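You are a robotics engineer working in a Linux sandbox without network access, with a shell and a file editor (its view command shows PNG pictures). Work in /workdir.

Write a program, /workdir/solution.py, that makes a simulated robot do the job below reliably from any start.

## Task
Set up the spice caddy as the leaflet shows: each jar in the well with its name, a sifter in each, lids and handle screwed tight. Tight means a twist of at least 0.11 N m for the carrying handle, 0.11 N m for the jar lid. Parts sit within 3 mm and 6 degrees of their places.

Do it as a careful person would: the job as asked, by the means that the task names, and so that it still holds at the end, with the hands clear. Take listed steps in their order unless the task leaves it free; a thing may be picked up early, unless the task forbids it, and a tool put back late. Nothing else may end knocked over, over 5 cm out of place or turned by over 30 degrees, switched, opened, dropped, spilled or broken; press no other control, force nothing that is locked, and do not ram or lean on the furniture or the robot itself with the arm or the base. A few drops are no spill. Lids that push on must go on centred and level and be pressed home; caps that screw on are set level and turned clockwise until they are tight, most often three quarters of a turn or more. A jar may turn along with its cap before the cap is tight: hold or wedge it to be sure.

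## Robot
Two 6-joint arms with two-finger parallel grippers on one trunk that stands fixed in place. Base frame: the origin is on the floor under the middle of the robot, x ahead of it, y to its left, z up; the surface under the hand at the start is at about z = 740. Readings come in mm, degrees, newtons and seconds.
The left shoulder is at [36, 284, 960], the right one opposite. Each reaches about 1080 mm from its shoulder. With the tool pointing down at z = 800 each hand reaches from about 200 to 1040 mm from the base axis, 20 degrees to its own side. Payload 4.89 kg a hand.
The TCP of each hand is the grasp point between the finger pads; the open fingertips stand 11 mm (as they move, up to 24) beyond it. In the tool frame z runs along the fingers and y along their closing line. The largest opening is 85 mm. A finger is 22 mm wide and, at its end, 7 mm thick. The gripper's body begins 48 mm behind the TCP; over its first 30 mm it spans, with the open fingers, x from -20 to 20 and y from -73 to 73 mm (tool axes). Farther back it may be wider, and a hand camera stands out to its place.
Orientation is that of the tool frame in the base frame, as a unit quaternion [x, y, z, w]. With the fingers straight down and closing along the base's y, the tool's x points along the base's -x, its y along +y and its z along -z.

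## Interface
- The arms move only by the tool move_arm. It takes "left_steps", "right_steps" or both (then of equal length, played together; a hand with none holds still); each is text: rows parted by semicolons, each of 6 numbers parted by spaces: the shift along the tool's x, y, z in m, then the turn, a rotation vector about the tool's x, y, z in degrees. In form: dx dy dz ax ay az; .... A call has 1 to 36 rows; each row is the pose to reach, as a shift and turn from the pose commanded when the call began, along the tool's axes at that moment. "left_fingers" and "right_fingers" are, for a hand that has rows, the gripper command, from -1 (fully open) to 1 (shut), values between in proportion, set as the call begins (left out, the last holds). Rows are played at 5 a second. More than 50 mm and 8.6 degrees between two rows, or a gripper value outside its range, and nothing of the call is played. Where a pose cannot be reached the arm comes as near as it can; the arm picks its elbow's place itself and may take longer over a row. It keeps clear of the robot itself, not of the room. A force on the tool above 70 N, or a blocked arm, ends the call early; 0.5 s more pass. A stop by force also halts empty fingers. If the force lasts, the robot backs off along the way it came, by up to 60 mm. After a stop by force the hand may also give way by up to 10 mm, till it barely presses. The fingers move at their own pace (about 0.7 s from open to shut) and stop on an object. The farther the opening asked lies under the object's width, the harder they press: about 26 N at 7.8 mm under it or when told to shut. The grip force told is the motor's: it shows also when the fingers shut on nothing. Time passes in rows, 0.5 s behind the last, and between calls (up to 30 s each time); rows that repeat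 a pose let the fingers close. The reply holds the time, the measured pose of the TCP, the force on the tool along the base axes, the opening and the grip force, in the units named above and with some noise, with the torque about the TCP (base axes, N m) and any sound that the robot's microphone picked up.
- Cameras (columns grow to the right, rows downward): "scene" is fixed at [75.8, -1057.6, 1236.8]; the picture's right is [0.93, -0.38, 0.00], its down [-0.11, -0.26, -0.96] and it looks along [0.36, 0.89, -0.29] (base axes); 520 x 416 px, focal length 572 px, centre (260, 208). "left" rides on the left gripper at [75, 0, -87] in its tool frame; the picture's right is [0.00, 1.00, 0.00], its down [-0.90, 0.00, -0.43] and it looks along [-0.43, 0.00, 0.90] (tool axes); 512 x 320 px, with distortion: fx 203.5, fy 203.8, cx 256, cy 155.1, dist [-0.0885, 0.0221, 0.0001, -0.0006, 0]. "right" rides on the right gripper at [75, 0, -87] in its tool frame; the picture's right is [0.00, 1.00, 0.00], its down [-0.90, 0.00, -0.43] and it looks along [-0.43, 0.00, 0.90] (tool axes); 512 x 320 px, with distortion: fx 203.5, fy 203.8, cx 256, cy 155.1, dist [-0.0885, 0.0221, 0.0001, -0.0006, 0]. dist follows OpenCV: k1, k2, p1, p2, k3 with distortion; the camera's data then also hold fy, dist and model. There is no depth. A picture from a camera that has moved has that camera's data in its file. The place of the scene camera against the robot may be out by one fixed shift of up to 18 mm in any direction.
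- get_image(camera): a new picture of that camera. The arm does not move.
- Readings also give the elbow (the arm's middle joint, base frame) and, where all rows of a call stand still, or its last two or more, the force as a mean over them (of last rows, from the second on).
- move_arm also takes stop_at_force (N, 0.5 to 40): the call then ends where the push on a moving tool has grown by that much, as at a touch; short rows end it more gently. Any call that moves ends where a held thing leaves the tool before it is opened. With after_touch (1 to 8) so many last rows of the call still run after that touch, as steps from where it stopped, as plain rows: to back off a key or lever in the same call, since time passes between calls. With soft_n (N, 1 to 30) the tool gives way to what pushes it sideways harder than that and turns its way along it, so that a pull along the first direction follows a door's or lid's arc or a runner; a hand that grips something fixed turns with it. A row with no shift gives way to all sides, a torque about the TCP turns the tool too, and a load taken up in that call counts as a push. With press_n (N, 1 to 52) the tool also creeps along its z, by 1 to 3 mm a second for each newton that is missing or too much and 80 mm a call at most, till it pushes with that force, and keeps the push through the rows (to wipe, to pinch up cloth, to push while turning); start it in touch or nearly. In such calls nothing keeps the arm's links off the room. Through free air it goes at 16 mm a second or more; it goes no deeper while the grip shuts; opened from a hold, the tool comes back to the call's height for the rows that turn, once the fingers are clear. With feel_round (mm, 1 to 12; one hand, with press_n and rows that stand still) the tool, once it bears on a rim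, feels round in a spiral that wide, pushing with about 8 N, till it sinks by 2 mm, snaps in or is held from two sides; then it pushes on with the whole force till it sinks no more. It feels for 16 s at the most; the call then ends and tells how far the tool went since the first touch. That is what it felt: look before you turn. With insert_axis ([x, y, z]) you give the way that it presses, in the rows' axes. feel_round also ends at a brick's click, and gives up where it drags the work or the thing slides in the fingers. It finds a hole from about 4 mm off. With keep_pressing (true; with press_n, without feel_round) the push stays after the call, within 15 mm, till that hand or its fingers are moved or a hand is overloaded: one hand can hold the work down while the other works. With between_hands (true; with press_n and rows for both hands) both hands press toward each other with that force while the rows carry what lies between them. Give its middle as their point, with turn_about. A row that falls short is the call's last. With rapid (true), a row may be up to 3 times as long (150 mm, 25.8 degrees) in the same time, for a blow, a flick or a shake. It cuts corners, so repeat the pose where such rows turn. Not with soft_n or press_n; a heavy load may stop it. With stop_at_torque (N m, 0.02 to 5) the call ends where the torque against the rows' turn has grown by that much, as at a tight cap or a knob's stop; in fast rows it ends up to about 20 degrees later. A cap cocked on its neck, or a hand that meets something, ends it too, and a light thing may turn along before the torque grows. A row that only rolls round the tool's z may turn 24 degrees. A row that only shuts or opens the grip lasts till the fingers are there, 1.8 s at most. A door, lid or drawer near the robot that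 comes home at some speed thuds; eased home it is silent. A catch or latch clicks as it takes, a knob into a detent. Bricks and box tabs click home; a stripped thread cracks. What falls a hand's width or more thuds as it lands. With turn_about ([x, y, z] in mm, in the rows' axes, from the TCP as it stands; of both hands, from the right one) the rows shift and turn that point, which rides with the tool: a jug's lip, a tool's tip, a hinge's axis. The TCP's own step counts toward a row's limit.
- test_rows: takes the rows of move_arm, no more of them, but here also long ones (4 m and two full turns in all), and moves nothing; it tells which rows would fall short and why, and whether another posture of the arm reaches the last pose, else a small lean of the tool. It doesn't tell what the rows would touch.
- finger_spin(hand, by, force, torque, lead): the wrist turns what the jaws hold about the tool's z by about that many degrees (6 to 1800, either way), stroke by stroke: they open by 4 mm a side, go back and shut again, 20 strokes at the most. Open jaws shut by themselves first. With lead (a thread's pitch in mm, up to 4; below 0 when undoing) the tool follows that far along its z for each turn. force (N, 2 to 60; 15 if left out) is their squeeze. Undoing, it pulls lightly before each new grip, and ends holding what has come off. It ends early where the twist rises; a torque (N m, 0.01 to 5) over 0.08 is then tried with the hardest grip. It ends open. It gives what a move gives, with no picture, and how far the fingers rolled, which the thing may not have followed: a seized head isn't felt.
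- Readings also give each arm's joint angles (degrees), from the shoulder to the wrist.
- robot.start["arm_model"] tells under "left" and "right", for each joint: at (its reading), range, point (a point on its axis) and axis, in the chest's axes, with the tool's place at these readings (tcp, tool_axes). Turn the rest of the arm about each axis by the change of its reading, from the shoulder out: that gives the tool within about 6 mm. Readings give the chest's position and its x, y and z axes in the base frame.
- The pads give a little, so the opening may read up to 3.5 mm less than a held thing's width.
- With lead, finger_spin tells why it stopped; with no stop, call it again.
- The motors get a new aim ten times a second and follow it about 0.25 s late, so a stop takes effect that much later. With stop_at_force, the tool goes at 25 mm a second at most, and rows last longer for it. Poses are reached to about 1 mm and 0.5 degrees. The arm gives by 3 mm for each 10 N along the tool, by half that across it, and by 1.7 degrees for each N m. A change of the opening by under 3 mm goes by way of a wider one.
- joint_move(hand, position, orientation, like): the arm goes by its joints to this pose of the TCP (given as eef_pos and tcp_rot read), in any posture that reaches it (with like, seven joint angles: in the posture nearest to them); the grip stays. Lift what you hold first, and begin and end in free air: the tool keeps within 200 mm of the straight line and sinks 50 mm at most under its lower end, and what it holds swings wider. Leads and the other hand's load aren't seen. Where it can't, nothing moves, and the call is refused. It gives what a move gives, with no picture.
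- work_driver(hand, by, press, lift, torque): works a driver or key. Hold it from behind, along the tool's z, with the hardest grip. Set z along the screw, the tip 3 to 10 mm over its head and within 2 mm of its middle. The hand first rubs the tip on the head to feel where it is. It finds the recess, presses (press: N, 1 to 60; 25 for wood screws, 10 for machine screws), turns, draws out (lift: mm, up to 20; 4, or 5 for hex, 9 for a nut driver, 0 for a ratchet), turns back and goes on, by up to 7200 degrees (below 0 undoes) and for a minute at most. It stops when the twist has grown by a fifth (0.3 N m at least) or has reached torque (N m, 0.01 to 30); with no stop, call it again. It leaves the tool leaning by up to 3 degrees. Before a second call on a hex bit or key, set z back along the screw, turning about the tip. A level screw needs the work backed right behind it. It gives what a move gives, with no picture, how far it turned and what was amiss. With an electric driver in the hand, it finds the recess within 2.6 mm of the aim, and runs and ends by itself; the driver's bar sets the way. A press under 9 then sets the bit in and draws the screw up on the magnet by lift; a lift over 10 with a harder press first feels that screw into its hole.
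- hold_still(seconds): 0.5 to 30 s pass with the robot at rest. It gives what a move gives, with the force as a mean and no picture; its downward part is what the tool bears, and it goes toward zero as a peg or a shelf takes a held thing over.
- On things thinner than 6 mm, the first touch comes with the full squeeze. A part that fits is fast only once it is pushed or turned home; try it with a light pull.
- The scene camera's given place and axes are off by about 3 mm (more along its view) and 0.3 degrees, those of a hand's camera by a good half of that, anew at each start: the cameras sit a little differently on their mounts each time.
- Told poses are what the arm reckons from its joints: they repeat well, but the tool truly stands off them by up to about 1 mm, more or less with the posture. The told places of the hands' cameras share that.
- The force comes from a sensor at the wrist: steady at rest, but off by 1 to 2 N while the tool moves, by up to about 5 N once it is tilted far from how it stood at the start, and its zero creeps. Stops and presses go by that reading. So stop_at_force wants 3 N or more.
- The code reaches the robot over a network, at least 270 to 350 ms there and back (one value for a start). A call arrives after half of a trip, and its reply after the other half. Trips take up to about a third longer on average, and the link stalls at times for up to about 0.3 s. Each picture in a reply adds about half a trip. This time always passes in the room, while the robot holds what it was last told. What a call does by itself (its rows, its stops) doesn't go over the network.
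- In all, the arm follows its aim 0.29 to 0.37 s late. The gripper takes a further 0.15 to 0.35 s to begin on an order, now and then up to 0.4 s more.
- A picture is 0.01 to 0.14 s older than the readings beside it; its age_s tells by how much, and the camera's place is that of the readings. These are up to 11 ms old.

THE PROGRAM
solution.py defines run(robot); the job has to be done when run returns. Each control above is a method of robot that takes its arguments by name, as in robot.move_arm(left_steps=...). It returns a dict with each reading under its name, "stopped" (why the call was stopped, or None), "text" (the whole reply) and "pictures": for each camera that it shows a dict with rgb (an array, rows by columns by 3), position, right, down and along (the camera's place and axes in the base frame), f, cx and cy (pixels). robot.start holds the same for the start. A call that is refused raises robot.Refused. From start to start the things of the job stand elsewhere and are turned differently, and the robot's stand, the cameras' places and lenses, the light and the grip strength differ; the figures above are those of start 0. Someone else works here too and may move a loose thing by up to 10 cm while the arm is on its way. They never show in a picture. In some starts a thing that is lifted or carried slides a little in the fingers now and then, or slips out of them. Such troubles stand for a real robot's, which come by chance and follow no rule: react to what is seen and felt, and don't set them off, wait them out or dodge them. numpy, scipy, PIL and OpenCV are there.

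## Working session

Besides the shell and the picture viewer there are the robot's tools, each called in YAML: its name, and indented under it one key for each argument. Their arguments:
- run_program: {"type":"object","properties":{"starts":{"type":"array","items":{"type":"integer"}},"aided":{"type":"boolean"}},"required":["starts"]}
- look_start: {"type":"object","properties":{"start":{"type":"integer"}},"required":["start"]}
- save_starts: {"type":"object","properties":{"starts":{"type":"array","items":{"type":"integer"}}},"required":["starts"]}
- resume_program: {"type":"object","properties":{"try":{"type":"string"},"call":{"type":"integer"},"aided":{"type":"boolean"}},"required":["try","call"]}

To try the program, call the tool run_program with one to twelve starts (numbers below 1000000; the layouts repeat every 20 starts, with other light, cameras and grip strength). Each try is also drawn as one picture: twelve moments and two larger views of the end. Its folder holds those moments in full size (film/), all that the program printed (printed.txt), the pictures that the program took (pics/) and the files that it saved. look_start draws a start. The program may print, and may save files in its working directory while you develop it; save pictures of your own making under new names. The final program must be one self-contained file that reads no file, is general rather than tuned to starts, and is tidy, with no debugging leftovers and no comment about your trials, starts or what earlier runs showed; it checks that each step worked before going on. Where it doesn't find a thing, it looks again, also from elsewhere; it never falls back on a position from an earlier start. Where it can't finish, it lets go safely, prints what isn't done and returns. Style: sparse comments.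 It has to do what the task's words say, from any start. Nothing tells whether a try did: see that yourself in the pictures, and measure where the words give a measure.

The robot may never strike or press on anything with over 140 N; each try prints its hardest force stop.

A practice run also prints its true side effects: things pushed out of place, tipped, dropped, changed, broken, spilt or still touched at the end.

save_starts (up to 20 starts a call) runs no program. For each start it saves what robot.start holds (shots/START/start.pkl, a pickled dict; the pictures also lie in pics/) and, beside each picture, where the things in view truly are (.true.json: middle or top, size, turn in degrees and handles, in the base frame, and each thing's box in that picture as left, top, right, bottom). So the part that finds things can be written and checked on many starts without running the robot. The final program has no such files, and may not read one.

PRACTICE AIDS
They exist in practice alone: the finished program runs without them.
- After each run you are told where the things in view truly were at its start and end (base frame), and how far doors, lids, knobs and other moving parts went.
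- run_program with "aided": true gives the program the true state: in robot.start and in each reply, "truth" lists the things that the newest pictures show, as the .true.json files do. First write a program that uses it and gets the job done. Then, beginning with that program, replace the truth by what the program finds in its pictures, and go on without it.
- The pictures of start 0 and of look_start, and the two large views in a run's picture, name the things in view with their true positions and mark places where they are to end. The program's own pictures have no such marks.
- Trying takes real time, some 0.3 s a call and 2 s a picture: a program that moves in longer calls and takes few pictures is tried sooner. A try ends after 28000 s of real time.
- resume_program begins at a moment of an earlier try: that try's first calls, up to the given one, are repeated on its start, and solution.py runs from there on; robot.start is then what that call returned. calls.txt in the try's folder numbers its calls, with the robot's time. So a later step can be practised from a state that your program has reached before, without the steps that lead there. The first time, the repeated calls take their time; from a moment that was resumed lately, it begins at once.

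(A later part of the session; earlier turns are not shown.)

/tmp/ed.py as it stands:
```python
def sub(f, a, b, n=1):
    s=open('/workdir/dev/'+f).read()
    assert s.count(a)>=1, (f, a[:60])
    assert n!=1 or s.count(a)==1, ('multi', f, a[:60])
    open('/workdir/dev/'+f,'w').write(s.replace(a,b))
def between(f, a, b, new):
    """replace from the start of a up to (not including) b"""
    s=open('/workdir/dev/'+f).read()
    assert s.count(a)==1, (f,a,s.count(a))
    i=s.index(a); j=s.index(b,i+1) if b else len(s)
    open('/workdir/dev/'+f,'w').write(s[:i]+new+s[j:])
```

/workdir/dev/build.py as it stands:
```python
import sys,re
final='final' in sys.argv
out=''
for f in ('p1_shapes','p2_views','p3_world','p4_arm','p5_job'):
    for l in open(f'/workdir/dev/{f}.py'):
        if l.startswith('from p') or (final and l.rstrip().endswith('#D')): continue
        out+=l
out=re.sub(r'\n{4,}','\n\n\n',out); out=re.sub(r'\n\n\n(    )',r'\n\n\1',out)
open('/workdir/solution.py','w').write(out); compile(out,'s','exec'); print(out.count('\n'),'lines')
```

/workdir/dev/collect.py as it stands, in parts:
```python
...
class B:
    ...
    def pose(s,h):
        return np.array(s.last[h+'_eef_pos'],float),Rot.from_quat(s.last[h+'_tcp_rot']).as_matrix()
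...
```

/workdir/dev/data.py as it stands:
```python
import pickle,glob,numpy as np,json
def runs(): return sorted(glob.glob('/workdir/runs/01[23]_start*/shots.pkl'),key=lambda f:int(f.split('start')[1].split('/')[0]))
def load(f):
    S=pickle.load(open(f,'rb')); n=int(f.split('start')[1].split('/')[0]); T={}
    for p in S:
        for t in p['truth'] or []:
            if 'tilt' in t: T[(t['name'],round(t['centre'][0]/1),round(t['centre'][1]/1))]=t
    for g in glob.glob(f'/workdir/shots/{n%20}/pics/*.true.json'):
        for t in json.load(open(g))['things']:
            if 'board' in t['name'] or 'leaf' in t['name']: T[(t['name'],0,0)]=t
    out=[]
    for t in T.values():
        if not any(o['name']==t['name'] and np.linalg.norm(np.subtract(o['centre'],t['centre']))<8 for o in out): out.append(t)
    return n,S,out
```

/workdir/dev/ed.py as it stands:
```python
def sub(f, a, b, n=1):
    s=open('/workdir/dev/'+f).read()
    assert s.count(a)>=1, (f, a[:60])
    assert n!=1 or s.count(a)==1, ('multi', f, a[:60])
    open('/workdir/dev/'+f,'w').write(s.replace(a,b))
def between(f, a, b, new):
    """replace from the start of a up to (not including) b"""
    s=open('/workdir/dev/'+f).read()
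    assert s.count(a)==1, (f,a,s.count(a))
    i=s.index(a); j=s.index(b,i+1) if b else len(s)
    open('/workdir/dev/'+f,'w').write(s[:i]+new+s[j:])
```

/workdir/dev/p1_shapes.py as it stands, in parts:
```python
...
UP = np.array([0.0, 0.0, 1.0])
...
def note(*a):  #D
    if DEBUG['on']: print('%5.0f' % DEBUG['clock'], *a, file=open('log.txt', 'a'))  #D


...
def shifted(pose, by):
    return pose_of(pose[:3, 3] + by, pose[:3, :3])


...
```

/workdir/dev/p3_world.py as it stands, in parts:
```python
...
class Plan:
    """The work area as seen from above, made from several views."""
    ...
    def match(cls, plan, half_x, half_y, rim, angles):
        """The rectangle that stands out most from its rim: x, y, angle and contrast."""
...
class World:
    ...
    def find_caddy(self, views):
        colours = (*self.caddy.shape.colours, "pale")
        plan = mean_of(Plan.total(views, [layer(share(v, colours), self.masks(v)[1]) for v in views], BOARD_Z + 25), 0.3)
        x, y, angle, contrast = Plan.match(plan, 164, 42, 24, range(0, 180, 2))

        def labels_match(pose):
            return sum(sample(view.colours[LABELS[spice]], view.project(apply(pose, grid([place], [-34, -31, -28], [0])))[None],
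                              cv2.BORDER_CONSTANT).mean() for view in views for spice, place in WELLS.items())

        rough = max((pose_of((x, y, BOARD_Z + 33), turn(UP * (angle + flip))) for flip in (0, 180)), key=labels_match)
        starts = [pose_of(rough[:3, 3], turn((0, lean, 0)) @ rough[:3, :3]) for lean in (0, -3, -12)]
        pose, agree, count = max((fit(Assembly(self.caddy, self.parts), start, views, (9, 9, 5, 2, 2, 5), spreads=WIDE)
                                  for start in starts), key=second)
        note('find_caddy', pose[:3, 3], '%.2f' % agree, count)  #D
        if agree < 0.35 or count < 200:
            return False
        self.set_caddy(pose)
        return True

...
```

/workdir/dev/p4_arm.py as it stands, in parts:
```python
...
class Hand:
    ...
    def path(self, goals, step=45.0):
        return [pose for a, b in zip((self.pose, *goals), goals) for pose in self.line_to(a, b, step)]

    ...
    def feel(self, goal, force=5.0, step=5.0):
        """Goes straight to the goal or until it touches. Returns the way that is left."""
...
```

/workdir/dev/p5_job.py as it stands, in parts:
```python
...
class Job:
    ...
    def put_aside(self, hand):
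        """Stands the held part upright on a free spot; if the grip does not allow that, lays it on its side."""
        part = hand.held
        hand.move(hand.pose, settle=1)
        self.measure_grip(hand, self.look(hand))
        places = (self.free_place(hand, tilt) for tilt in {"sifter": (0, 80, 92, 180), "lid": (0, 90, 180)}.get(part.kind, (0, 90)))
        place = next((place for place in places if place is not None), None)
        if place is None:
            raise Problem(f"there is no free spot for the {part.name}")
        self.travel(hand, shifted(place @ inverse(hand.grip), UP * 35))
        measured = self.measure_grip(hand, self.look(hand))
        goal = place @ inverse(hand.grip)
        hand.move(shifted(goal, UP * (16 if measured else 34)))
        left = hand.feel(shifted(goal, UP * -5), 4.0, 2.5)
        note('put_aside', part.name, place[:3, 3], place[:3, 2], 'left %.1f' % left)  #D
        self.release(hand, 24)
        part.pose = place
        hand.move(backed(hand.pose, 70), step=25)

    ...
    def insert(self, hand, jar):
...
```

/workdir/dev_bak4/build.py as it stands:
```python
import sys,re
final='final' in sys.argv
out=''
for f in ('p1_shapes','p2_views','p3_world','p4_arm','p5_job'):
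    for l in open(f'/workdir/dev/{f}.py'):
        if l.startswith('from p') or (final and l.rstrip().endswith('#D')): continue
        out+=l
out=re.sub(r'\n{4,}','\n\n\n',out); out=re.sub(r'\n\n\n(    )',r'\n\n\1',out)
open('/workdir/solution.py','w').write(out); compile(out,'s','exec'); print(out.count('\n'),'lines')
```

```bash
cd /workdir; cat > dev/lint.py <<'EOF'
import ast,builtins,re,symtable,collections
src=open('/workdir/solution.py').read(); tree=ast.parse(src)
top=symtable.symtable(src,'s','exec')
glob={s.get_name() for s in top.get_symbols() if s.is_assigned() or s.is_imported() or s.is_namespace()}
def walk(t):
    for s in t.get_symbols():
        if s.is_global() and s.is_referenced() and s.get_name() not in glob and not hasattr(builtins,s.get_name()): print('undefined',s.get_name(),t.get_name())
    for c in t.get_children(): walk(c)
walk(top)
words=collections.Counter(re.findall(r'\w+',src))
for n in ast.walk(tree):
    if isinstance(n,(ast.FunctionDef,ast.ClassDef)) and words[n.name]<2 and n.name!='run': print('unused def',n.name)
    if isinstance(n,ast.FunctionDef):
        st={x.id for x in ast.walk(n) if isinstance(x,ast.Name) and isinstance(x.ctx,ast.Store)}|{a.arg for a in n.args.args}
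        ld={x.id for x in ast.walk(n) if isinstance(x,ast.Name) and isinstance(x.ctx,ast.Load)}
        if st-ld-{'_','self','cls'}: print('unused local',n.name,st-ld-{'_','self','cls'})
for g in glob:
    if words[g]<2: print('unused global',g)
attrs_s={x.attr for x in ast.walk(tree) if isinstance(x,ast.Attribute) and isinstance(x.ctx,ast.Store)}
attrs_l={x.attr for x in ast.walk(tree) if isinstance(x,ast.Attribute) and isinstance(x.ctx,ast.Load)}
print('attrs never read',attrs_s-attrs_l)
L=[len(l) for l in src.split('\n')]; print('long lines >120:',sum(l>120 for l in L),'>130:',sum(l>130 for l in L),'max',max(L))
EOF
python3 dev/lint.py; tail -25 solution.py
```

```text
unused local find_caddy {'contrast'}
unused local put_aside {'left'}
attrs never read set()
long lines >120: 41 >130: 3 max 143
                setbacks[words] += 1
                if setbacks[words] >= 10:
                    return

    def set_down_here(self, hand):
        """Lets go of a part for which no better spot was found, on whatever is under it."""
        if hand.held:
            hand.feel(shifted(hand.pose, UP * (TABLE_Z - hand.pose[2, 3])))
            self.release(hand)
            hand.move(backed(hand.pose, 70), step=25)

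    def withdraw(self):
        for method, *arguments in ((self.recover,), *itertools.product((self.set_down_here, self.engage), self.hands)):
            try:
                method(*arguments)
            except (Problem, self.robot.Refused) as problem:
                print(f"Setback: {problem}.")


def run(robot):
    job = Job(robot)
    job.work()
    job.withdraw()
    left = [step[0] for step in job.open_steps()]
    print(f"Not done: {'; '.join(left)}." if left else "The spice caddy is set up.")
```

```bash
cd /workdir/dev; cat > /tmp/e2.py <<'EOF'
import sys; sys.path.insert(0,"/workdir/dev")
from ed import *
sub('p5_job.py','''        left = hand.feel(shifted(goal, UP * -5), 4.0, 2.5)
        note('put_aside', part.name, place[:3, 3], place[:3, 2], 'left %.1f' % left)  #D
''','''        hand.feel(shifted(goal, UP * -5), 4.0, 2.5)
        note('put_aside', part.name, place[:3, 3], place[:3, 2], 'left %.1f' % (hand.pose[2, 3] - goal[2, 3] + 5))  #D
''')
sub('p3_world.py','x, y, angle, contrast = Plan.match(plan, 164','x, y, angle, _ = Plan.match(plan, 164')
EOF
python3 /tmp/e2.py; python3 build.py final; python3 lint.py
```

```text
1942 lines
attrs never read set()
long lines >120: 41 >130: 3 max 143
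```

run_program:
  starts: [78,98,60,61,62,63,64,65,69,71,74,76]

```text
start 78: the program ran to its end; ended at 1045 s after 489 calls; force stops 0; side effects: none; picture: runs/023_start78/film.png
truly, at the start (base frame, mm): spice caddy middle [675.0, 125.0, 775.0], turned -90.0 degrees; paprika jar middle [854.0, -71.0, 802.0], turned 133.0 degrees; sifter insert middle [757.0, 130.0, 759.0], turned 98.0 degrees; chives jar middle [821.0, 146.0, 802.0], turned -9.0 degrees; sifter insert middle [843.0, 394.0, 759.0], turned -156.0 degrees; garlic jar middle [502.0, 402.0, 762.0], turned 176.0 degrees; sifter insert middle [635.0, 510.0, 747.0], turned -151.0 degrees; pepper jar middle [786.0, 223.0, 802.0], turned 71.0 degrees; sifter insert middle [627.0, 426.0, 759.0], turned 29.0 degrees; carrying handle middle [687.0, -68.0, 827.0], turned 96.0 degrees; jar lid middle [564.0, -40.0, 752.0], turned -174.0 degrees; jar lid middle [577.0, -178.0, 758.0], turned 40.0 degrees; jar lid middle [782.0, 39.0, 764.0], turned -167.0 degrees; jar lid middle [768.0, -205.0, 764.0], turned -136.0 degrees
truly, at the end (base frame, mm): spice caddy middle [677.0, 125.0, 775.0], turned -90.0 degrees; paprika jar middle [678.0, 251.0, 812.0], turned 178.0 degrees; chives jar middle [677.0, 177.0, 812.0], turned -92.0 degrees; garlic jar middle [676.0, 73.0, 812.0], turned -1.0 degrees; pepper jar middle [676.0, 0.0, 812.0], turned 88.0 degrees; carrying handle middle [677.0, 125.0, 863.0], turned 81.0 degrees; jar lid middle [678.0, 251.0, 861.0], turned 38.0 degrees; jar lid middle [677.0, 177.0, 861.0], turned -139.0 degrees; jar lid middle [676.0, 0.0, 861.0], turned 61.0 degrees; jar lid middle [676.0, 73.0, 861.0], turned -167.0 degrees
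Setback: the lid does not sit well in the fingers.
The spice caddy is set up.

start 98: the program ran to its end; ended at 1000 s after 446 calls; force stops 0; side effects: none; picture: runs/023_start98/film.png
truly, at the start (base frame, mm): spice caddy middle [675.0, 125.0, 775.0], turned -90.0 degrees; paprika jar middle [854.0, -71.0, 802.0], turned 133.0 degrees; sifter insert middle [757.0, 130.0, 759.0], turned 98.0 degrees; chives jar middle [821.0, 146.0, 802.0], turned -9.0 degrees; sifter insert middle [843.0, 394.0, 759.0], turned -156.0 degrees; garlic jar middle [502.0, 402.0, 762.0], turned 176.0 degrees; sifter insert middle [635.0, 510.0, 747.0], turned -151.0 degrees; pepper jar middle [786.0, 223.0, 802.0], turned 71.0 degrees; sifter insert middle [627.0, 426.0, 759.0], turned 29.0 degrees; carrying handle middle [687.0, -68.0, 827.0], turned 96.0 degrees; jar lid middle [564.0, -40.0, 752.0], turned -174.0 degrees; jar lid middle [577.0, -178.0, 758.0], turned 40.0 degrees; jar lid middle [782.0, 39.0, 764.0], turned -167.0 degrees; jar lid middle [768.0, -205.0, 764.0], turned -136.0 degrees; short walnut board middle [735.0, 125.0, 752.0], turned -90.0 degrees
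truly, at the end (base frame, mm): spice caddy middle [677.0, 126.0, 775.0], turned -91.0 degrees; paprika jar middle [679.0, 252.0, 812.0], turned 178.0 degrees; chives jar middle [678.0, 178.0, 812.0], turned -92.0 degrees; garlic jar middle [677.0, 74.0, 812.0], turned -2.0 degrees; pepper jar middle [676.0, 0.0, 812.0], turned 88.0 degrees; carrying handle middle [677.0, 126.0, 863.0], turned 84.0 degrees; jar lid middle [678.0, 178.0, 861.0], turned -1.0 degrees; jar lid middle [679.0, 252.0, 861.0], turned -97.0 degrees; jar lid middle [677.0, 74.0, 861.0], turned 100.0 degrees; jar lid middle [676.0, 0.0, 861.0], turned 152.0 degrees
The spice caddy is set up.

start 60: the program ran to its end; ended at 1105 s after 540 calls; force stops 0; side effects: none; picture: runs/023_start60/film.png
truly, at the start (base frame, mm): spice caddy middle [575.0, 75.0, 775.0], turned -90.0 degrees; paprika jar middle [703.0, -18.0, 802.0], turned -177.0 degrees; sifter insert middle [534.0, 460.0, 747.0], turned -118.0 degrees; chives jar middle [630.0, -195.0, 802.0], turned 62.0 degrees; sifter insert middle [625.0, 463.0, 747.0], turned 75.0 degrees; garlic jar middle [740.0, 50.0, 802.0], turned 24.0 degrees; sifter insert middle [468.0, 325.0, 747.0], turned 82.0 degrees; pepper jar middle [661.0, 265.0, 802.0], turned 59.0 degrees; sifter insert middle [714.0, 398.0, 759.0], turned -11.0 degrees; carrying handle middle [717.0, -117.0, 827.0], turned -3.0 degrees; jar lid middle [477.0, 3.0, 758.0], turned -168.0 degrees; jar lid middle [723.0, -210.0, 764.0], turned -110.0 degrees; jar lid middle [653.0, -300.0, 759.0], turned 31.0 degrees; jar lid middle [486.0, -67.0, 761.0], turned -16.0 degrees; short walnut board middle [635.0, 75.0, 752.0], turned -90.0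 degrees; spice caddy leaflet middle [907.0, 126.0, 873.0], turned -88.0 degrees
truly, at the end (base frame, mm): spice caddy middle [577.0, 62.0, 775.0], turned -91.0 degrees; paprika jar middle [579.0, 188.0, 812.0], turned 177.0 degrees; chives jar middle [578.0, 114.0, 812.0], turned -3.0 degrees; garlic jar middle [576.0, 10.0, 812.0], turned 87.0 degrees; pepper jar middle [575.0, -64.0, 812.0], turned 88.0 degrees; carrying handle middle [577.0, 62.0, 863.0], turned -19.0 degrees; jar lid middle [579.0, 188.0, 861.0], turned 27.0 degrees; jar lid middle [575.0, -64.0, 861.0], turned 161.0 degrees; jar lid middle [578.0, 114.0, 861.0], turned 3.0 degrees; jar lid middle [576.0, 10.0, 861.0], turned -77.0 degrees
Setback: the lid was not gripped squarely.
Setback: the lid does not go in.
Setback: the lid could not be reached.
The spice caddy is set up.

start 61: the program ran to its end; ended at 702 s after 335 calls; force stops 11, the hardest at 111 N; side effects: none; picture: runs/023_start61/film.png
truly, at the start (base frame, mm): spice caddy middle [625.0, 75.0, 775.0], turned -90.0 degrees; paprika jar middle [657.0, 367.0, 802.0], turned -167.0 degrees; sifter insert middle [703.0, 427.0, 759.0], turned -101.0 degrees; chives jar middle [635.0, -131.0, 802.0], turned -127.0 degrees; sifter insert middle [770.0, 382.0, 759.0], turned -50.0 degrees; garlic jar middle [598.0, 287.0, 802.0], turned 18.0 degrees; sifter insert middle [614.0, 475.0, 747.0], turned 50.0 degrees; pepper jar middle [475.0, 44.0, 762.0], turned 168.0 degrees; sifter insert middle [790.0, 142.0, 759.0], turned 33.0 degrees; carrying handle middle [880.0, -191.0, 815.0], turned -66.0 degrees; jar lid middle [587.0, -308.0, 752.0], turned 135.0 degrees; jar lid middle [559.0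, -197.0, 764.0], turned 178.0 degrees; jar lid middle [697.0, -298.0, 760.0], turned -147.0 degrees; jar lid middle [809.0, -94.0, 764.0], turned -97.0 degrees; short walnut board middle [685.0, 75.0, 752.0], turned -90.0 degrees; green napkin middle [774.0, -660.0, 757.0], its own corners [[858.0, -719.0, 743.0], [789.0, -671.0, 740.0], [674.0, -587.0, 741.0], [775.0, -709.0, 780.0]], 19% lying open
truly, at the end (base frame, mm): spice caddy middle [626.0, 75.0, 775.0], turned -90.0 degrees; paprika jar middle [627.0, 201.0, 812.0], turned -180.0 degrees; sifter insert middle [626.0, 127.0, 863.0], turned 174.0 degrees; chives jar middle [626.0, 128.0, 812.0], turned 90.0 degrees; sifter insert middle [642.0, -188.0, 853.0], turned -65.0 degrees; garlic jar middle [627.0, 24.0, 812.0], turned 90.0 degrees; sifter insert middle [627.0, 202.0, 863.0], turned 5.0 degrees; pepper jar middle [641.0, -188.0, 802.0], turned -99.0 degrees; sifter insert middle [627.0, 24.0, 863.0], turned 120.0 degrees; carrying handle middle [626.0, 75.0, 863.0], turned -80.0 degrees; jar lid middle [587.0, -308.0, 752.0], turned 135.0 degrees; jar lid middle [627.0, 24.0, 865.0], turned -127.0 degrees; jar lid middle [697.0, -298.0, 759.0], turned -148.0 degrees; jar lid middle [641.0, -188.0, 855.0], turned -100.0 degrees

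Setback: a jar has lost its sifter.
Setback: the right arm was stopped (stopped in row 8 (right hand): the force on the tool passed its limit at 70 N (the readings are from after the stop); the commanded pose is now the measured one).
Setback: the right arm was stopped (stopped in row 4 (right hand): the force on the tool passed its limit at 105 N (the readings are from after the stop); the commanded pose is now the measured one).
Setback: the right arm was stopped (stopped in row 4 (right hand): the force on the tool passed its limit at 78 N (the readings are from after the stop); the commanded pose is now the measured one).
Setback: the right arm was stopped (stopped in row 4 (right hand): the force on the tool passed its limit at 70 N (the readings are from after the stop); the commanded pose is now the measured one).
Setback: the right arm was stopped (stopped in row 4 (right hand): the force on the tool passed its limit at 70 N (the readings are from after the stop); the commanded pose is now the measured one).
Setback: the right arm was stopped (stopped in row 4 (right hand): the force on the tool passed its limit at 111 N (the readings are from after the stop); the commanded pose is now the measured one).
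Setback: the right arm was stopped (stopped in row 4 (right hand): the force on the tool passed its limit at 70 N (the readings are from after the stop); the commanded pose is now the measured one).
Setback: the right arm was stopped (stopped in row 4 (right hand): the force on the tool passed its limit at 70 N (the readings are from after the stop); the commanded pose is now the measured one).
Setback: the right arm was stopped (stopped in row 4 (right hand): the force on the tool passed its limit at 70 N (the readings are from after the stop); the commanded pose is now the measured one).
Setback: the right arm was stopped (stopped in row 4 (right hand): the force on the tool passed its limit at 111 N (the readings are from after the stop); the commanded pose is now the measured one).
Setback: the right arm was stopped (stopped in row 4 (right hand): the force on the tool passed its limit at 70 N (the readings are from after the stop); the commanded pose is now the measured one).
Not done: put a sifter in the pepper jar; set a lid on the pepper jar; tighten the lid of the garlic jar; tighten the lid of the pepper jar; set a lid on the chives jar; set a lid on the paprika jar; tighten the lid of the chives jar; tighten the lid of the paprika jar.

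start 62: the program ran to its end; ended at 872 s after 411 calls; force stops 0; side effects: none; picture: runs/023_start62/film.png
truly, at the start (base frame, mm): spice caddy middle [516.0, 30.0, 771.0], turned 19.0 degrees; paprika jar middle [780.0, 245.0, 802.0], turned 50.0 degrees; sifter insert middle [530.0, 340.0, 750.0], turned 159.0 degrees; chives jar middle [792.0, -184.0, 802.0], turned 164.0 degrees; sifter insert middle [608.0, 290.0, 759.0], turned 91.0 degrees; garlic jar middle [805.0, 171.0, 802.0], turned 1.0 degrees; sifter insert middle [756.0, 383.0, 759.0], turned -165.0 degrees; pepper jar middle [745.0, 70.0, 802.0], turned -90.0 degrees; sifter insert middle [626.0, 406.0, 747.0], turned -161.0 degrees; carrying handle middle [764.0, -5.0, 827.0], turned 109.0 degrees; jar lid middle [510.0, -259.0, 752.0], turned -130.0 degrees; jar lid middle [846.0, -255.0, 758.0], turned 23.0 degrees; jar lid middle [673.0, -366.0, 752.0], turned -2.0 degrees; jar lid middle [618.0, -299.0, 764.0], turned 26.0 degrees; short walnut board middle [685.0, 25.0, 752.0], turned -90.0 degrees; green napkin middle [774.0, -710.0, 757.0], its own corners [[858.0, -769.0, 743.0], [789.0, -721.0, 740.0], [674.0, -637.0, 741.0], [775.0, -759.0, 780.0]], 19% lying open
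truly, at the end (base frame, mm): spice caddy middle [514.0, 29.0, 771.0], turned 18.0 degrees; paprika jar middle [393.0, -11.0, 802.0], turned 17.0 degrees; chives jar middle [463.0, 12.0, 805.0], turned -163.0 degrees; garlic jar middle [561.0, 45.0, 810.0], turned -73.0 degrees; pepper jar middle [631.0, 69.0, 813.0], turned -161.0 degrees; carrying handle middle [510.0, 29.0, 859.0], turned -163.0 degrees; jar lid middle [559.0, 45.0, 859.0], turned -53.0 degrees; jar lid middle [390.0, -11.0, 850.0], turned -19.0 degrees; jar lid middle [460.0, 12.0, 854.0], turned 12.0 degrees; jar lid middle [628.0, 69.0, 862.0], turned 64.0 degrees
The spice caddy is set up.

start 63: the program ran to its end; ended at 888 s after 421 calls; force stops 0; side effects: none; picture: runs/023_start63/film.png
truly, at the start (base frame, mm): spice caddy middle [544.0, -36.0, 772.0], turned 175.0 degrees; paprika jar middle [771.0, 183.0, 802.0], turned -9.0 degrees; sifter insert middle [750.0, 285.0, 759.0], turned 26.0 degrees; chives jar middle [806.0, -146.0, 802.0], turned -105.0 degrees; sifter insert middle [581.0, 297.0, 759.0], turned -179.0 degrees; garlic jar middle [579.0, 117.0, 802.0], turned 75.0 degrees; sifter insert middle [511.0, 122.0, 747.0], turned 160.0 degrees; pepper jar middle [625.0, -144.0, 802.0], turned -127.0 degrees; sifter insert middle [616.0, 357.0, 747.0], turned -114.0 degrees; carrying handle middle [515.0, -164.0, 815.0], turned -64.0 degrees; jar lid middle [668.0, -410.0, 752.0], turned 27.0 degrees; jar lid middle [705.0, -177.0, 764.0], turned -166.0 degrees; jar lid middle [513.0, -255.0, 752.0], turned -35.0 degrees; jar lid middle [525.0, -335.0, 758.0], turned -105.0 degrees; short walnut board middle [685.0, -25.0, 752.0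], turned -90.0 degrees
truly, at the end (base frame, mm): spice caddy middle [543.0, -35.0, 772.0], turned 175.0 degrees; paprika jar middle [666.0, -47.0, 816.0], turned -97.0 degrees; chives jar middle [592.0, -40.0, 812.0], turned 83.0 degrees; garlic jar middle [489.0, -30.0, 806.0], turned 83.0 degrees; pepper jar middle [416.0, -23.0, 802.0], turned -97.0 degrees; carrying handle middle [538.0, -35.0, 860.0], turned 0.0 degrees; jar lid middle [413.0, -23.0, 850.0], turned 54.0 degrees; jar lid middle [589.0, -40.0, 861.0], turned -128.0 degrees; jar lid middle [486.0, -30.0, 855.0], turned -107.0 degrees; jar lid middle [663.0, -47.0, 865.0], turned -128.0 degrees
Setback: the sifter was not gripped squarely.
The spice caddy is set up.

start 64: the program ran to its end; ended at 960 s after 443 calls; force stops 0; side effects: none; picture: runs/023_start64/film.png
truly, at the start (base frame, mm): spice caddy middle [597.0, -18.0, 773.0], turned -123.0 degrees; paprika jar middle [821.0, -45.0, 802.0], turned 95.0 degrees; sifter insert middle [738.0, 203.0, 759.0], turned -171.0 degrees; chives jar middle [849.0, -389.0, 802.0], turned 45.0 degrees; sifter insert middle [803.0, 210.0, 759.0], turned 115.0 degrees; garlic jar middle [780.0, 99.0, 802.0], turned -91.0 degrees; sifter insert middle [583.0, 210.0, 759.0], turned -31.0 degrees; pepper jar middle [692.0, 296.0, 802.0], turned -143.0 degrees; sifter insert middle [605.0, 299.0, 759.0], turned -33.0 degrees; carrying handle middle [761.0, -351.0, 827.0], turned -118.0 degrees; jar lid middle [678.0, -419.0, 752.0], turned -110.0 degrees; jar lid middle [610.0, -320.0, 764.0], turned 103.0 degrees; jar lid middle [546.0, -231.0, 752.0], turned 19.0 degrees; jar lid middle [748.0, -275.0, 764.0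], turned 32.0 degrees; short walnut board middle [718.0, -35.0, 752.0], turned -91.0 degrees
truly, at the end (base frame, mm): spice caddy middle [600.0, -16.0, 773.0], turned -121.0 degrees; paprika jar middle [664.0, 91.0, 813.0], turned 57.0 degrees; chives jar middle [625.0, 28.0, 811.0], turned -33.0 degrees; garlic jar middle [570.0, -61.0, 809.0], turned -32.0 degrees; pepper jar middle [533.0, -124.0, 807.0], turned 148.0 degrees; carrying handle middle [596.0, -16.0, 861.0], turned -142.0 degrees; jar lid middle [568.0, -61.0, 857.0], turned -83.0 degrees; jar lid middle [623.0, 28.0, 860.0], turned -101.0 degrees; jar lid middle [531.0, -124.0, 856.0], turned -68.0 degrees; jar lid middle [661.0, 91.0, 862.0], turned -132.0 degrees
Setback: the garlic jar slipped out of the fingers.
The spice caddy is set up.

start 65: the program ran to its end; ended at 1271 s after 627 calls; force stops 0; side effects: none; picture: runs/023_start65/film.png
truly, at the start (base frame, mm): spice caddy middle [575.0, 75.0, 775.0], turned -90.0 degrees; paprika jar middle [740.0, -98.0, 802.0], turned -110.0 degrees; sifter insert middle [485.0, 110.0, 753.0], turned -59.0 degrees; chives jar middle [394.0, -229.0, 762.0], turned -103.0 degrees; sifter insert middle [485.0, 231.0, 753.0], turned -95.0 degrees; garlic jar middle [729.0, 290.0, 802.0], turned 134.0 degrees; sifter insert middle [567.0, 290.0, 759.0], turned 81.0 degrees; pepper jar middle [556.0, -173.0, 802.0], turned 176.0 degrees; sifter insert middle [647.0, 473.0, 747.0], turned 146.0 degrees; carrying handle middle [740.0, -362.0, 753.0], turned 177.0 degrees; jar lid middle [578.0, -305.0, 758.0], turned 178.0 degrees; jar lid middle [801.0, -215.0, 752.0], turned 143.0 degrees; jar lid middle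 [684.0, 71.0, 764.0], turned 70.0 degrees; jar lid middle [481.0, -31.0, 759.0], turned 23.0 degrees; spice caddy leaflet middle [906.0, 141.0, 873.0], turned -93.0 degrees; short walnut board middle [635.0, 75.0, 752.0], turned -90.0 degrees
truly, at the end (base frame, mm): spice caddy middle [575.0, 75.0, 775.0], turned -90.0 degrees; paprika jar middle [576.0, 200.0, 812.0], turned -90.0 degrees; sifter insert middle [576.0, 126.0, 863.0], turned -126.0 degrees; chives jar middle [576.0, 126.0, 812.0], turned -90.0 degrees; sifter insert middle [576.0, -51.0, 863.0], turned -100.0 degrees; garlic jar middle [575.0, 23.0, 812.0], turned -180.0 degrees; sifter insert middle [350.0, -562.0, 747.0], turned -17.0 degrees; pepper jar middle [576.0, -51.0, 812.0], turned 180.0 degrees; sifter insert middle [575.0, 23.0, 863.0], turned 172.0 degrees; carrying handle middle [575.0, 75.0, 863.0], turned 158.0 degrees; jar lid middle [578.0, -305.0, 758.0], turned 177.0 degrees; jar lid middle [801.0, -215.0, 752.0], turned 143.0 degrees; jar lid middle [696.0, 73.0, 764.0], turned 81.0 degrees; jar lid middle [420.0, -28.0, 752.0], turned 24.0 degrees
Setback: the handle slipped out of the fingers.
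Setback: the sifter slipped out of the fingers.
Setback: the sifter could not be reached.
Setback: the sifter could not be reached.
Setback: the sifter could not be reached.
Setback: the sifter could not be reached.
Setback: the sifter could not be reached.
Setback: the sifter could not be reached.
Setback: the sifter does not stay in one place.
Setback: the sifter could not be reached.
Setback: the sifter could not be reached.
Setback: the sifter could not be reached.
Not done: put a sifter in the paprika jar; set a lid on the garlic jar; set a lid on the pepper jar; tighten the lid of the garlic jar; tighten the lid of the pepper jar; set a lid on the chives jar; set a lid on the paprika jar; tighten the lid of the chives jar; tighten the lid of the paprika jar.

start 69: the program ran to its end; ended at 949 s after 443 calls; force stops 0; side effects: none; picture: runs/023_start69/film.png
truly, at the start (base frame, mm): spice caddy middle [599.0, -29.0, 775.0], turned 93.0 degrees; paprika jar middle [710.0, 124.0, 802.0], turned 58.0 degrees; sifter insert middle [754.0, 200.0, 759.0], turned -67.0 degrees; chives jar middle [738.0, -170.0, 802.0], turned -115.0 degrees; sifter insert middle [485.0, 321.0, 753.0], turned 119.0 degrees; garlic jar middle [624.0, 411.0, 762.0], turned -118.0 degrees; sifter insert middle [600.0, 193.0, 759.0], turned -132.0 degrees; pepper jar middle [717.0, -11.0, 802.0], turned -54.0 degrees; sifter insert middle [484.0, 121.0, 754.0], turned -118.0 degrees; carrying handle middle [580.0, -268.0, 827.0], turned 58.0 degrees; jar lid middle [487.0, -222.0, 761.0], turned -90.0 degrees; jar lid middle [482.0, -341.0, 760.0], turned -33.0 degrees; jar lid middle [464.0, -31.0, 752.0], turned -30.0 degrees; jar lid middle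 [741.0, -342.0, 764.0], turned -20.0 degrees; short walnut board middle [635.0, -25.0, 752.0], turned -90.0 degrees
truly, at the end (base frame, mm): spice caddy middle [600.0, -29.0, 775.0], turned 93.0 degrees; paprika jar middle [606.0, -154.0, 812.0], turned 91.0 degrees; chives jar middle [602.0, -81.0, 812.0], turned 1.0 degrees; garlic jar middle [597.0, 23.0, 812.0], turned 92.0 degrees; pepper jar middle [594.0, 98.0, 812.0], turned 2.0 degrees; carrying handle middle [600.0, -29.0, 863.0], turned 54.0 degrees; jar lid middle [606.0, -154.0, 861.0], turned -167.0 degrees; jar lid middle [602.0, -81.0, 861.0], turned -47.0 degrees; jar lid middle [597.0, 23.0, 861.0], turned 146.0 degrees; jar lid middle [594.0, 98.0, 861.0], turned -148.0 degrees
The spice caddy is set up.

start 71: the program ran to its end; ended at 976 s after 454 calls; force stops 0; side effects: none; picture: runs/023_start71/film.png
truly, at the start (base frame, mm): spice caddy middle [625.0, 75.0, 775.0], turned -90.0 degrees; paprika jar middle [476.0, -187.0, 762.0], turned -91.0 degrees; sifter insert middle [761.0, 117.0, 759.0], turned 150.0 degrees; chives jar middle [766.0, -23.0, 802.0], turned -80.0 degrees; sifter insert middle [784.0, 344.0, 759.0], turned 77.0 degrees; garlic jar middle [768.0, 214.0, 802.0], turned 38.0 degrees; sifter insert middle [687.0, 406.0, 759.0], turned 162.0 degrees; pepper jar middle [512.0, 243.0, 790.0], turned -119.0 degrees; sifter insert middle [551.0, 325.0, 759.0], turned 119.0 degrees; carrying handle middle [910.0, -238.0, 753.0], turned 85.0 degrees; jar lid middle [525.0, 52.0, 758.0], turned 133.0 degrees; jar lid middle [605.0, -296.0, 760.0], turned 26.0 degrees; jar lid middle [764.0, -125.0, 764.0], turned -127.0 degrees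; jar lid middle [713.0, -213.0, 764.0], turned -108.0 degrees; short walnut board middle [685.0, 75.0, 752.0], turned -90.0 degrees
truly, at the end (base frame, mm): spice caddy middle [626.0, 75.0, 775.0], turned -90.0 degrees; paprika jar middle [625.0, 201.0, 812.0], turned -91.0 degrees; chives jar middle [625.0, 127.0, 812.0], turned 179.0 degrees; garlic jar middle [625.0, 23.0, 812.0], turned 89.0 degrees; pepper jar middle [627.0, -51.0, 812.0], turned -90.0 degrees; carrying handle middle [626.0, 75.0, 863.0], turned -150.0 degrees; jar lid middle [627.0, -51.0, 861.0], turned 64.0 degrees; jar lid middle [625.0, 127.0, 861.0], turned -54.0 degrees; jar lid middle [625.0, 23.0, 861.0], turned -174.0 degrees; jar lid middle [625.0, 201.0, 861.0], turned 127.0 degrees
Setback: the lid was not gripped squarely.
The spice caddy is set up.

start 74: the program ran to its end; ended at 883 s after 417 calls; force stops 0; side effects: none; picture: runs/023_start74/film.png
truly, at the start (base frame, mm): spice caddy middle [489.0, 66.0, 772.0], turned -156.0 degrees; paprika jar middle [703.0, -88.0, 802.0], turned 88.0 degrees; sifter insert middle [533.0, 212.0, 759.0], turned -80.0 degrees; chives jar middle [516.0, -211.0, 802.0], turned 7.0 degrees; sifter insert middle [570.0, 362.0, 759.0], turned 135.0 degrees; garlic jar middle [750.0, 185.0, 802.0], turned 70.0 degrees; sifter insert middle [712.0, 348.0, 759.0], turned -156.0 degrees; pepper jar middle [619.0, -101.0, 802.0], turned 165.0 degrees; sifter insert middle [496.0, 275.0, 759.0], turned -71.0 degrees; carrying handle middle [787.0, -241.0, 815.0], turned -11.0 degrees; jar lid middle [730.0, -316.0, 764.0], turned 164.0 degrees; jar lid middle [481.0, -102.0, 759.0], turned 145.0 degrees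; jar lid middle [485.0, -277.0, 760.0], turned -165.0 degrees; jar lid middle [637.0, -323.0, 764.0], turned -170.0 degrees; short walnut board middle [635.0, 25.0, 752.0], turned -90.0 degrees; spice caddy leaflet middle [901.0, 47.0, 873.0], turned -91.0 degrees
truly, at the end (base frame, mm): spice caddy middle [487.0, 67.0, 772.0], turned -156.0 degrees; paprika jar middle [600.0, 118.0, 815.0], turned -157.0 degrees; chives jar middle [532.0, 88.0, 811.0], turned -158.0 degrees; garlic jar middle [437.0, 46.0, 806.0], turned 113.0 degrees; pepper jar middle [370.0, 16.0, 802.0], turned -67.0 degrees; carrying handle middle [482.0, 67.0, 860.0], turned 101.0 degrees; jar lid middle [367.0, 16.0, 851.0], turned 147.0 degrees; jar lid middle [529.0, 88.0, 860.0], turned -114.0 degrees; jar lid middle [597.0, 118.0, 864.0], turned -125.0 degrees; jar lid middle [434.0, 46.0, 855.0], turned 132.0 degrees
The spice caddy is set up.

start 76: the program ran to its end; ended at 876 s after 421 calls; force stops 0; side effects: none; picture: runs/023_start76/film.png
truly, at the start (base frame, mm): spice caddy middle [475.0, 30.0, 771.0], turned 176.0 degrees; paprika jar middle [737.0, 90.0, 802.0], turned 79.0 degrees; sifter insert middle [695.0, 237.0, 759.0], turned 91.0 degrees; chives jar middle [546.0, -412.0, 790.0], turned 89.0 degrees; sifter insert middle [500.0, 214.0, 759.0], turned -115.0 degrees; garlic jar middle [701.0, 153.0, 802.0], turned -96.0 degrees; sifter insert middle [499.0, 344.0, 754.0], turned -132.0 degrees; pepper jar middle [461.0, -109.0, 790.0], turned 41.0 degrees; sifter insert middle [558.0, 125.0, 759.0], turned 34.0 degrees; carrying handle middle [816.0, -283.0, 815.0], turned 60.0 degrees; jar lid middle [571.0, -308.0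, 764.0], turned 171.0 degrees; jar lid middle [696.0, -358.0, 764.0], turned 134.0 degrees; jar lid middle [699.0, -15.0, 764.0], turned 52.0 degrees; jar lid middle [608.0, -133.0, 764.0], turned 107.0 degrees; short walnut board middle [635.0, -25.0, 752.0], turned -90.0 degrees; spice caddy leaflet middle [911.0, 32.0, 873.0], turned -88.0 degrees
truly, at the end (base frame, mm): spice caddy middle [473.0, 30.0, 771.0], turned 176.0 degrees; paprika jar middle [597.0, 21.0, 814.0], turned -5.0 degrees; chives jar middle [523.0, 26.0, 810.0], turned -95.0 degrees; garlic jar middle [419.0, 33.0, 805.0], turned -5.0 degrees; pepper jar middle [346.0, 37.0, 801.0], turned 86.0 degrees; carrying handle middle [469.0, 30.0, 859.0], turned 138.0 degrees; jar lid middle [417.0, 33.0, 854.0], turned 86.0 degrees; jar lid middle [344.0, 37.0, 850.0], turned 101.0 degrees; jar lid middle [520.0, 26.0, 859.0], turned 90.0 degrees; jar lid middle [594.0, 21.0, 863.0], turned 106.0 degrees
The spice caddy is set up.
```

```bash
cd /workdir; ls runs/023_start61 runs/023_start61/pics | head -100 | tr '\n' ' '; echo; awk 'NR>=270' runs/023_start61/calls.txt | cut -c1-230 | head -70
```

```text
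runs/023_start61: calls.txt film film.png pics printed.txt solution.py  runs/023_start61/pics: 000_left.json 000_left.png 000_right.json 000_right.png 000_scene.json 000_scene.png 003_left.json 003_left.png 004_right.json 004_right.png 007_left.json 007_left.png 008_right.json 008_right.png 011_left.json 011_left.png 012_right.json 012_right.png 014_left.json 014_left.png 015_right.json 015_right.png 018_left.json 018_left.png 019_right.json 019_right.png 021_left.json 021_left.png 022_right.json 022_right.png 027_right.json 027_right.png 036_right.json 036_right.png 042_right.json 042_right.png 046_left.json 046_left.png 053_right.json 053_right.png 090_right.json 090_right.png 097_left.json 097_left.png 104_left.json 104_left.png 110_left.json 110_left.png 115_right.json 115_right.png 123_right.json 123_right.png 125_right.json 125_right.png 128_right.json 128_right.png 132_right.json 132_right.png 139_right.json 139_right.png 144_right.json 144_right.png 149_right.json 149_right.png 155_right.json 155_right.png 159_right.json 159_right.png 167_right.json 167_right.png 177_left.json 177_left.png 179_left.json 179_left.png 181_left.json 181_left.png 186_right.json 186_right.png 192_right.json 192_right.png 198_right.json 198_right.png 202_left.json 202_left.png 209_left.json 209_left.png 214_left.json 214_left.png 218_left.json 218_left.png 224_left.json 
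270 612.5 s test_rows
271 615.1 s move_arm
272 615.5 s test_rows
273 617.1 s move_arm
274 618.6 s move_arm
275 619.0 s get_image
276 621.3 s test_rows
277 623.1 s move_arm
278 623.5 s test_rows
279 625.2 s move_arm
280 626.6 s move_arm
281 627.0 s get_image
282 629.2 s test_rows
283 630.9 s move_arm
284 631.3 s test_rows
285 633.0 s move_arm
286 634.4 s move_arm
287 634.9 s get_image
288 636.9 s test_rows
289 638.5 s move_arm
290 638.9 s test_rows
291 640.5 s move_arm
292 642.0 s move_arm
293 642.5 s get_image
294 644.6 s test_rows
295 646.1 s move_arm
296 646.5 s test_rows
297 648.2 s move_arm
298 649.7 s move_arm
299 650.1 s get_image
300 652.3 s test_rows
301 654.2 s move_arm
302 654.5 s test_rows
303 656.2 s move_arm
304 657.8 s move_arm
305 658.2 s get_image
306 660.1 s test_rows
307 661.7 s move_arm
308 662.2 s test_rows
309 663.9 s move_arm
310 665.3 s move_arm
311 665.8 s get_image
312 668.0 s test_rows
313 669.6 s move_arm
314 670.0 s test_rows
315 671.7 s move_arm
316 673.3 s move_arm
317 673.7 s get_image
318 675.9 s test_rows
319 677.5 s move_arm
320 677.9 s test_rows
321 679.5 s move_arm
322 681.0 s move_arm
323 681.4 s get_image
324 683.6 s test_rows
325 685.5 s move_arm
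326 685.9 s test_rows
327 687.5 s move_arm
328 689.0 s move_arm
329 689.3 s get_image
330 691.5 s test_rows
331 693.1 s move_arm
332 694.7 s move_arm
333 696.5 s move_arm
334 698.2 s move_arm
335 701.8 s move_arm
```

View /workdir/runs/023_start61/film.png

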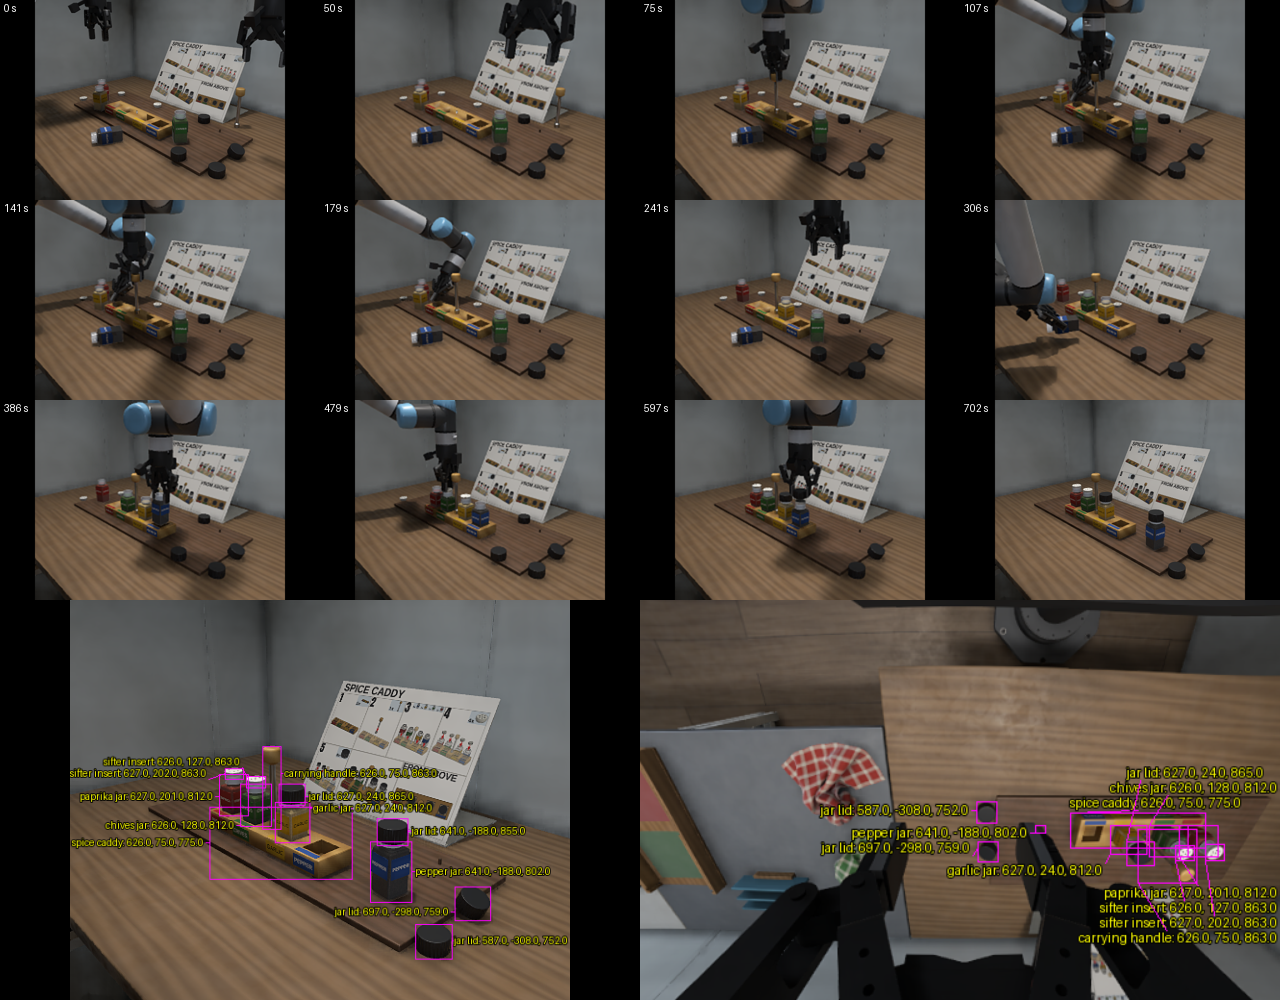

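```bash
cd /workdir; sed -n 238,272p runs/023_start61/calls.txt | tr '\n' ';'; echo; ls runs/023_start61/pics/*.png | tail -22 | xargs -n1 basename | tr '\n' ' '; cat dev/dbg.py
```

```text
238 548.6 s test_rows;239 552.1 s move_arm;240 552.5 s get_image;241 554.0 s move_arm;242 556.5 s move_arm;243 559.2 s move_arm;244 560.8 s move_arm;245 565.0 s move_arm;246 565.4 s get_image;247 569.1 s move_arm;248 572.0 s move_arm;249 573.7 s move_arm;250 575.8 s move_arm;251 576.2 s get_image;252 577.4 s test_rows;253 580.7 s move_arm;254 581.1 s get_image;255 582.7 s move_arm;256 585.1 s move_arm;257 587.6 s move_arm;258 589.3 s move_arm;259 592.9 s move_arm;260 593.3 s get_image;261 596.9 s move_arm;262 600.0 s move_arm;263 601.6 s move_arm;264 604.2 s move_arm;265 604.6 s get_image;266 606.8 s test_rows;267 608.4 s move_arm;268 609.9 s move_arm;269 610.3 s get_image;270 612.5 s test_rows;271 615.1 s move_arm;272 615.5 s test_rows;
254_left.png 260_left.png 263_left.png 269_left.png 275_left.png 279_right.png 286_right.png 291_right.png 294_right.png 300_right.png 306_right.png 310_right.png 316_right.png 322_right.png 329_right.png 335_right.png 341_right.png 347_right.png 354_right.png 360_right.png 366_right.png 372_right.png import sys; sys.path.insert(0,'/workdir/dev')
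from p3_world import *
import p3_world
from data import *
np.set_printoptions(suppress=True,precision=2,linewidth=200)
def mkviews(S):
    M={h:calibrate([p for p in S if p['hand']==h and p['width']>84][:4]) for h in HANDS}
    V=[]
    for p in S:
        v=View(p,p['width'],*M[p['hand']]);v.hand=p['hand'];v.tag=p['tag'];v.p=p;V.append(v)
    return V,M
def crop(view,items,centre,size=50,z=5,gam=.7,txt=''):
    c=view.project(np.asarray(centre,float)).round()
    A=np.array([[z,0,-(c[0]-size)*z],[0,z,-(c[1]-size)*z]],float)
    im=cv2.warpAffine(view.image[...,::-1].copy(),A,(int(2*size*z),int(2*size*z)),flags=cv2.INTER_CUBIC)
    im=(255*(np.clip(im,0,255)/255)**gam).astype(np.uint8)
    for k,(shape,pose) in enumerate(items):
        e=visible_edges(shape,pose,view,[])
        for q in view.project(apply(pose,e[:,:3])):
            q=A@np.r_[q,1]
            cv2.circle(im,(int(q[0]*16),int(q[1]*16)),14,[(255,255,0),(255,0,255),(0,255,0)][k%3],-1,cv2.LINE_AA,4)
    cv2.putText(im,txt,(2,12),0,.42,(0,255,255),1)
    return im
def sheet(ims,n,f='/tmp/a.png'):
    ims=list(ims)
    while len(ims)%n: ims.append(ims[0]*0)
    cv2.imwrite(f,np.vstack([np.hstack(ims[i:i+n]) for i in range(0,len(ims),n)]))
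SH={'spice caddy':caddy_shape(),'carrying handle':HandleShape(),'jar lid':lid_shape(),'sifter insert':sifter_shape(),**{k+' jar':jar_shape(k) for k in WELLS}}
def board_of(n,T):
    b=[t for t in T if 'board' in t['name']]
    return np.array(b[0]['centre'][:2])
def tpose(t,B):
    c=np.array(t['centre'],float);R=turn(UP*t['yaw'])
    if t['name']=='spice caddy': return pose_of(c+[0,0,12],turn([0,-t['tilt'],0])@R)
    if 2<t['tilt']<60:
        d=c[:2]-B;o=np.abs(d)-(140,360);k=o.argmax();out=np.zeros(3);out[k]=np.sign(d[k])
        R=turn(np.cross(UP,out)*t['tilt'])@R
    return pose_of(c,R)

PAL={'wood':(60,70,90),'bamboo':(0,140,255),'pale':(160,230,255),'dark':(120,0,120),'white':(255,255,255),'red':(0,0,255),'green':(0,220,0),'blue':(255,60,0),'yellow':(0,255,255)}
def cmap(v): return sum(v.colours[k][...,None]/255*np.array(c) for k,c in PAL.items()).astype(np.uint8)
def loadrun(r):
    S=pickle.load(open(f'/workdir/runs/{r}/shots.pkl','rb'))
    M={h:calibrate([p for p in S if p['hand']==h][:6]) for h in HANDS}
    V=[]
    for i,p in enumerate(S):
        v=View(p,p['width'],*M[p['hand']]);v.p=p;v.n=i;V.append(v)
    return V
```

```bash
cd /workdir/runs/023_start61/pics; python3 - <<'EOF'
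import cv2,numpy as np
ims=[]
for n in ('286','291','294','306','310','316'):
    im=cv2.imread(n+'_right.png')[40:290,130:382]
    im=cv2.resize(im,None,fx=2,fy=2,interpolation=cv2.INTER_CUBIC)
    cv2.putText(im,n,(4,16),0,.6,(0,255,255),1); ims.append(im)
cv2.imwrite('/tmp/a.png',np.vstack([np.hstack(ims[:3]),np.hstack(ims[3:])]))
EOF
```

```text
(no output)
```

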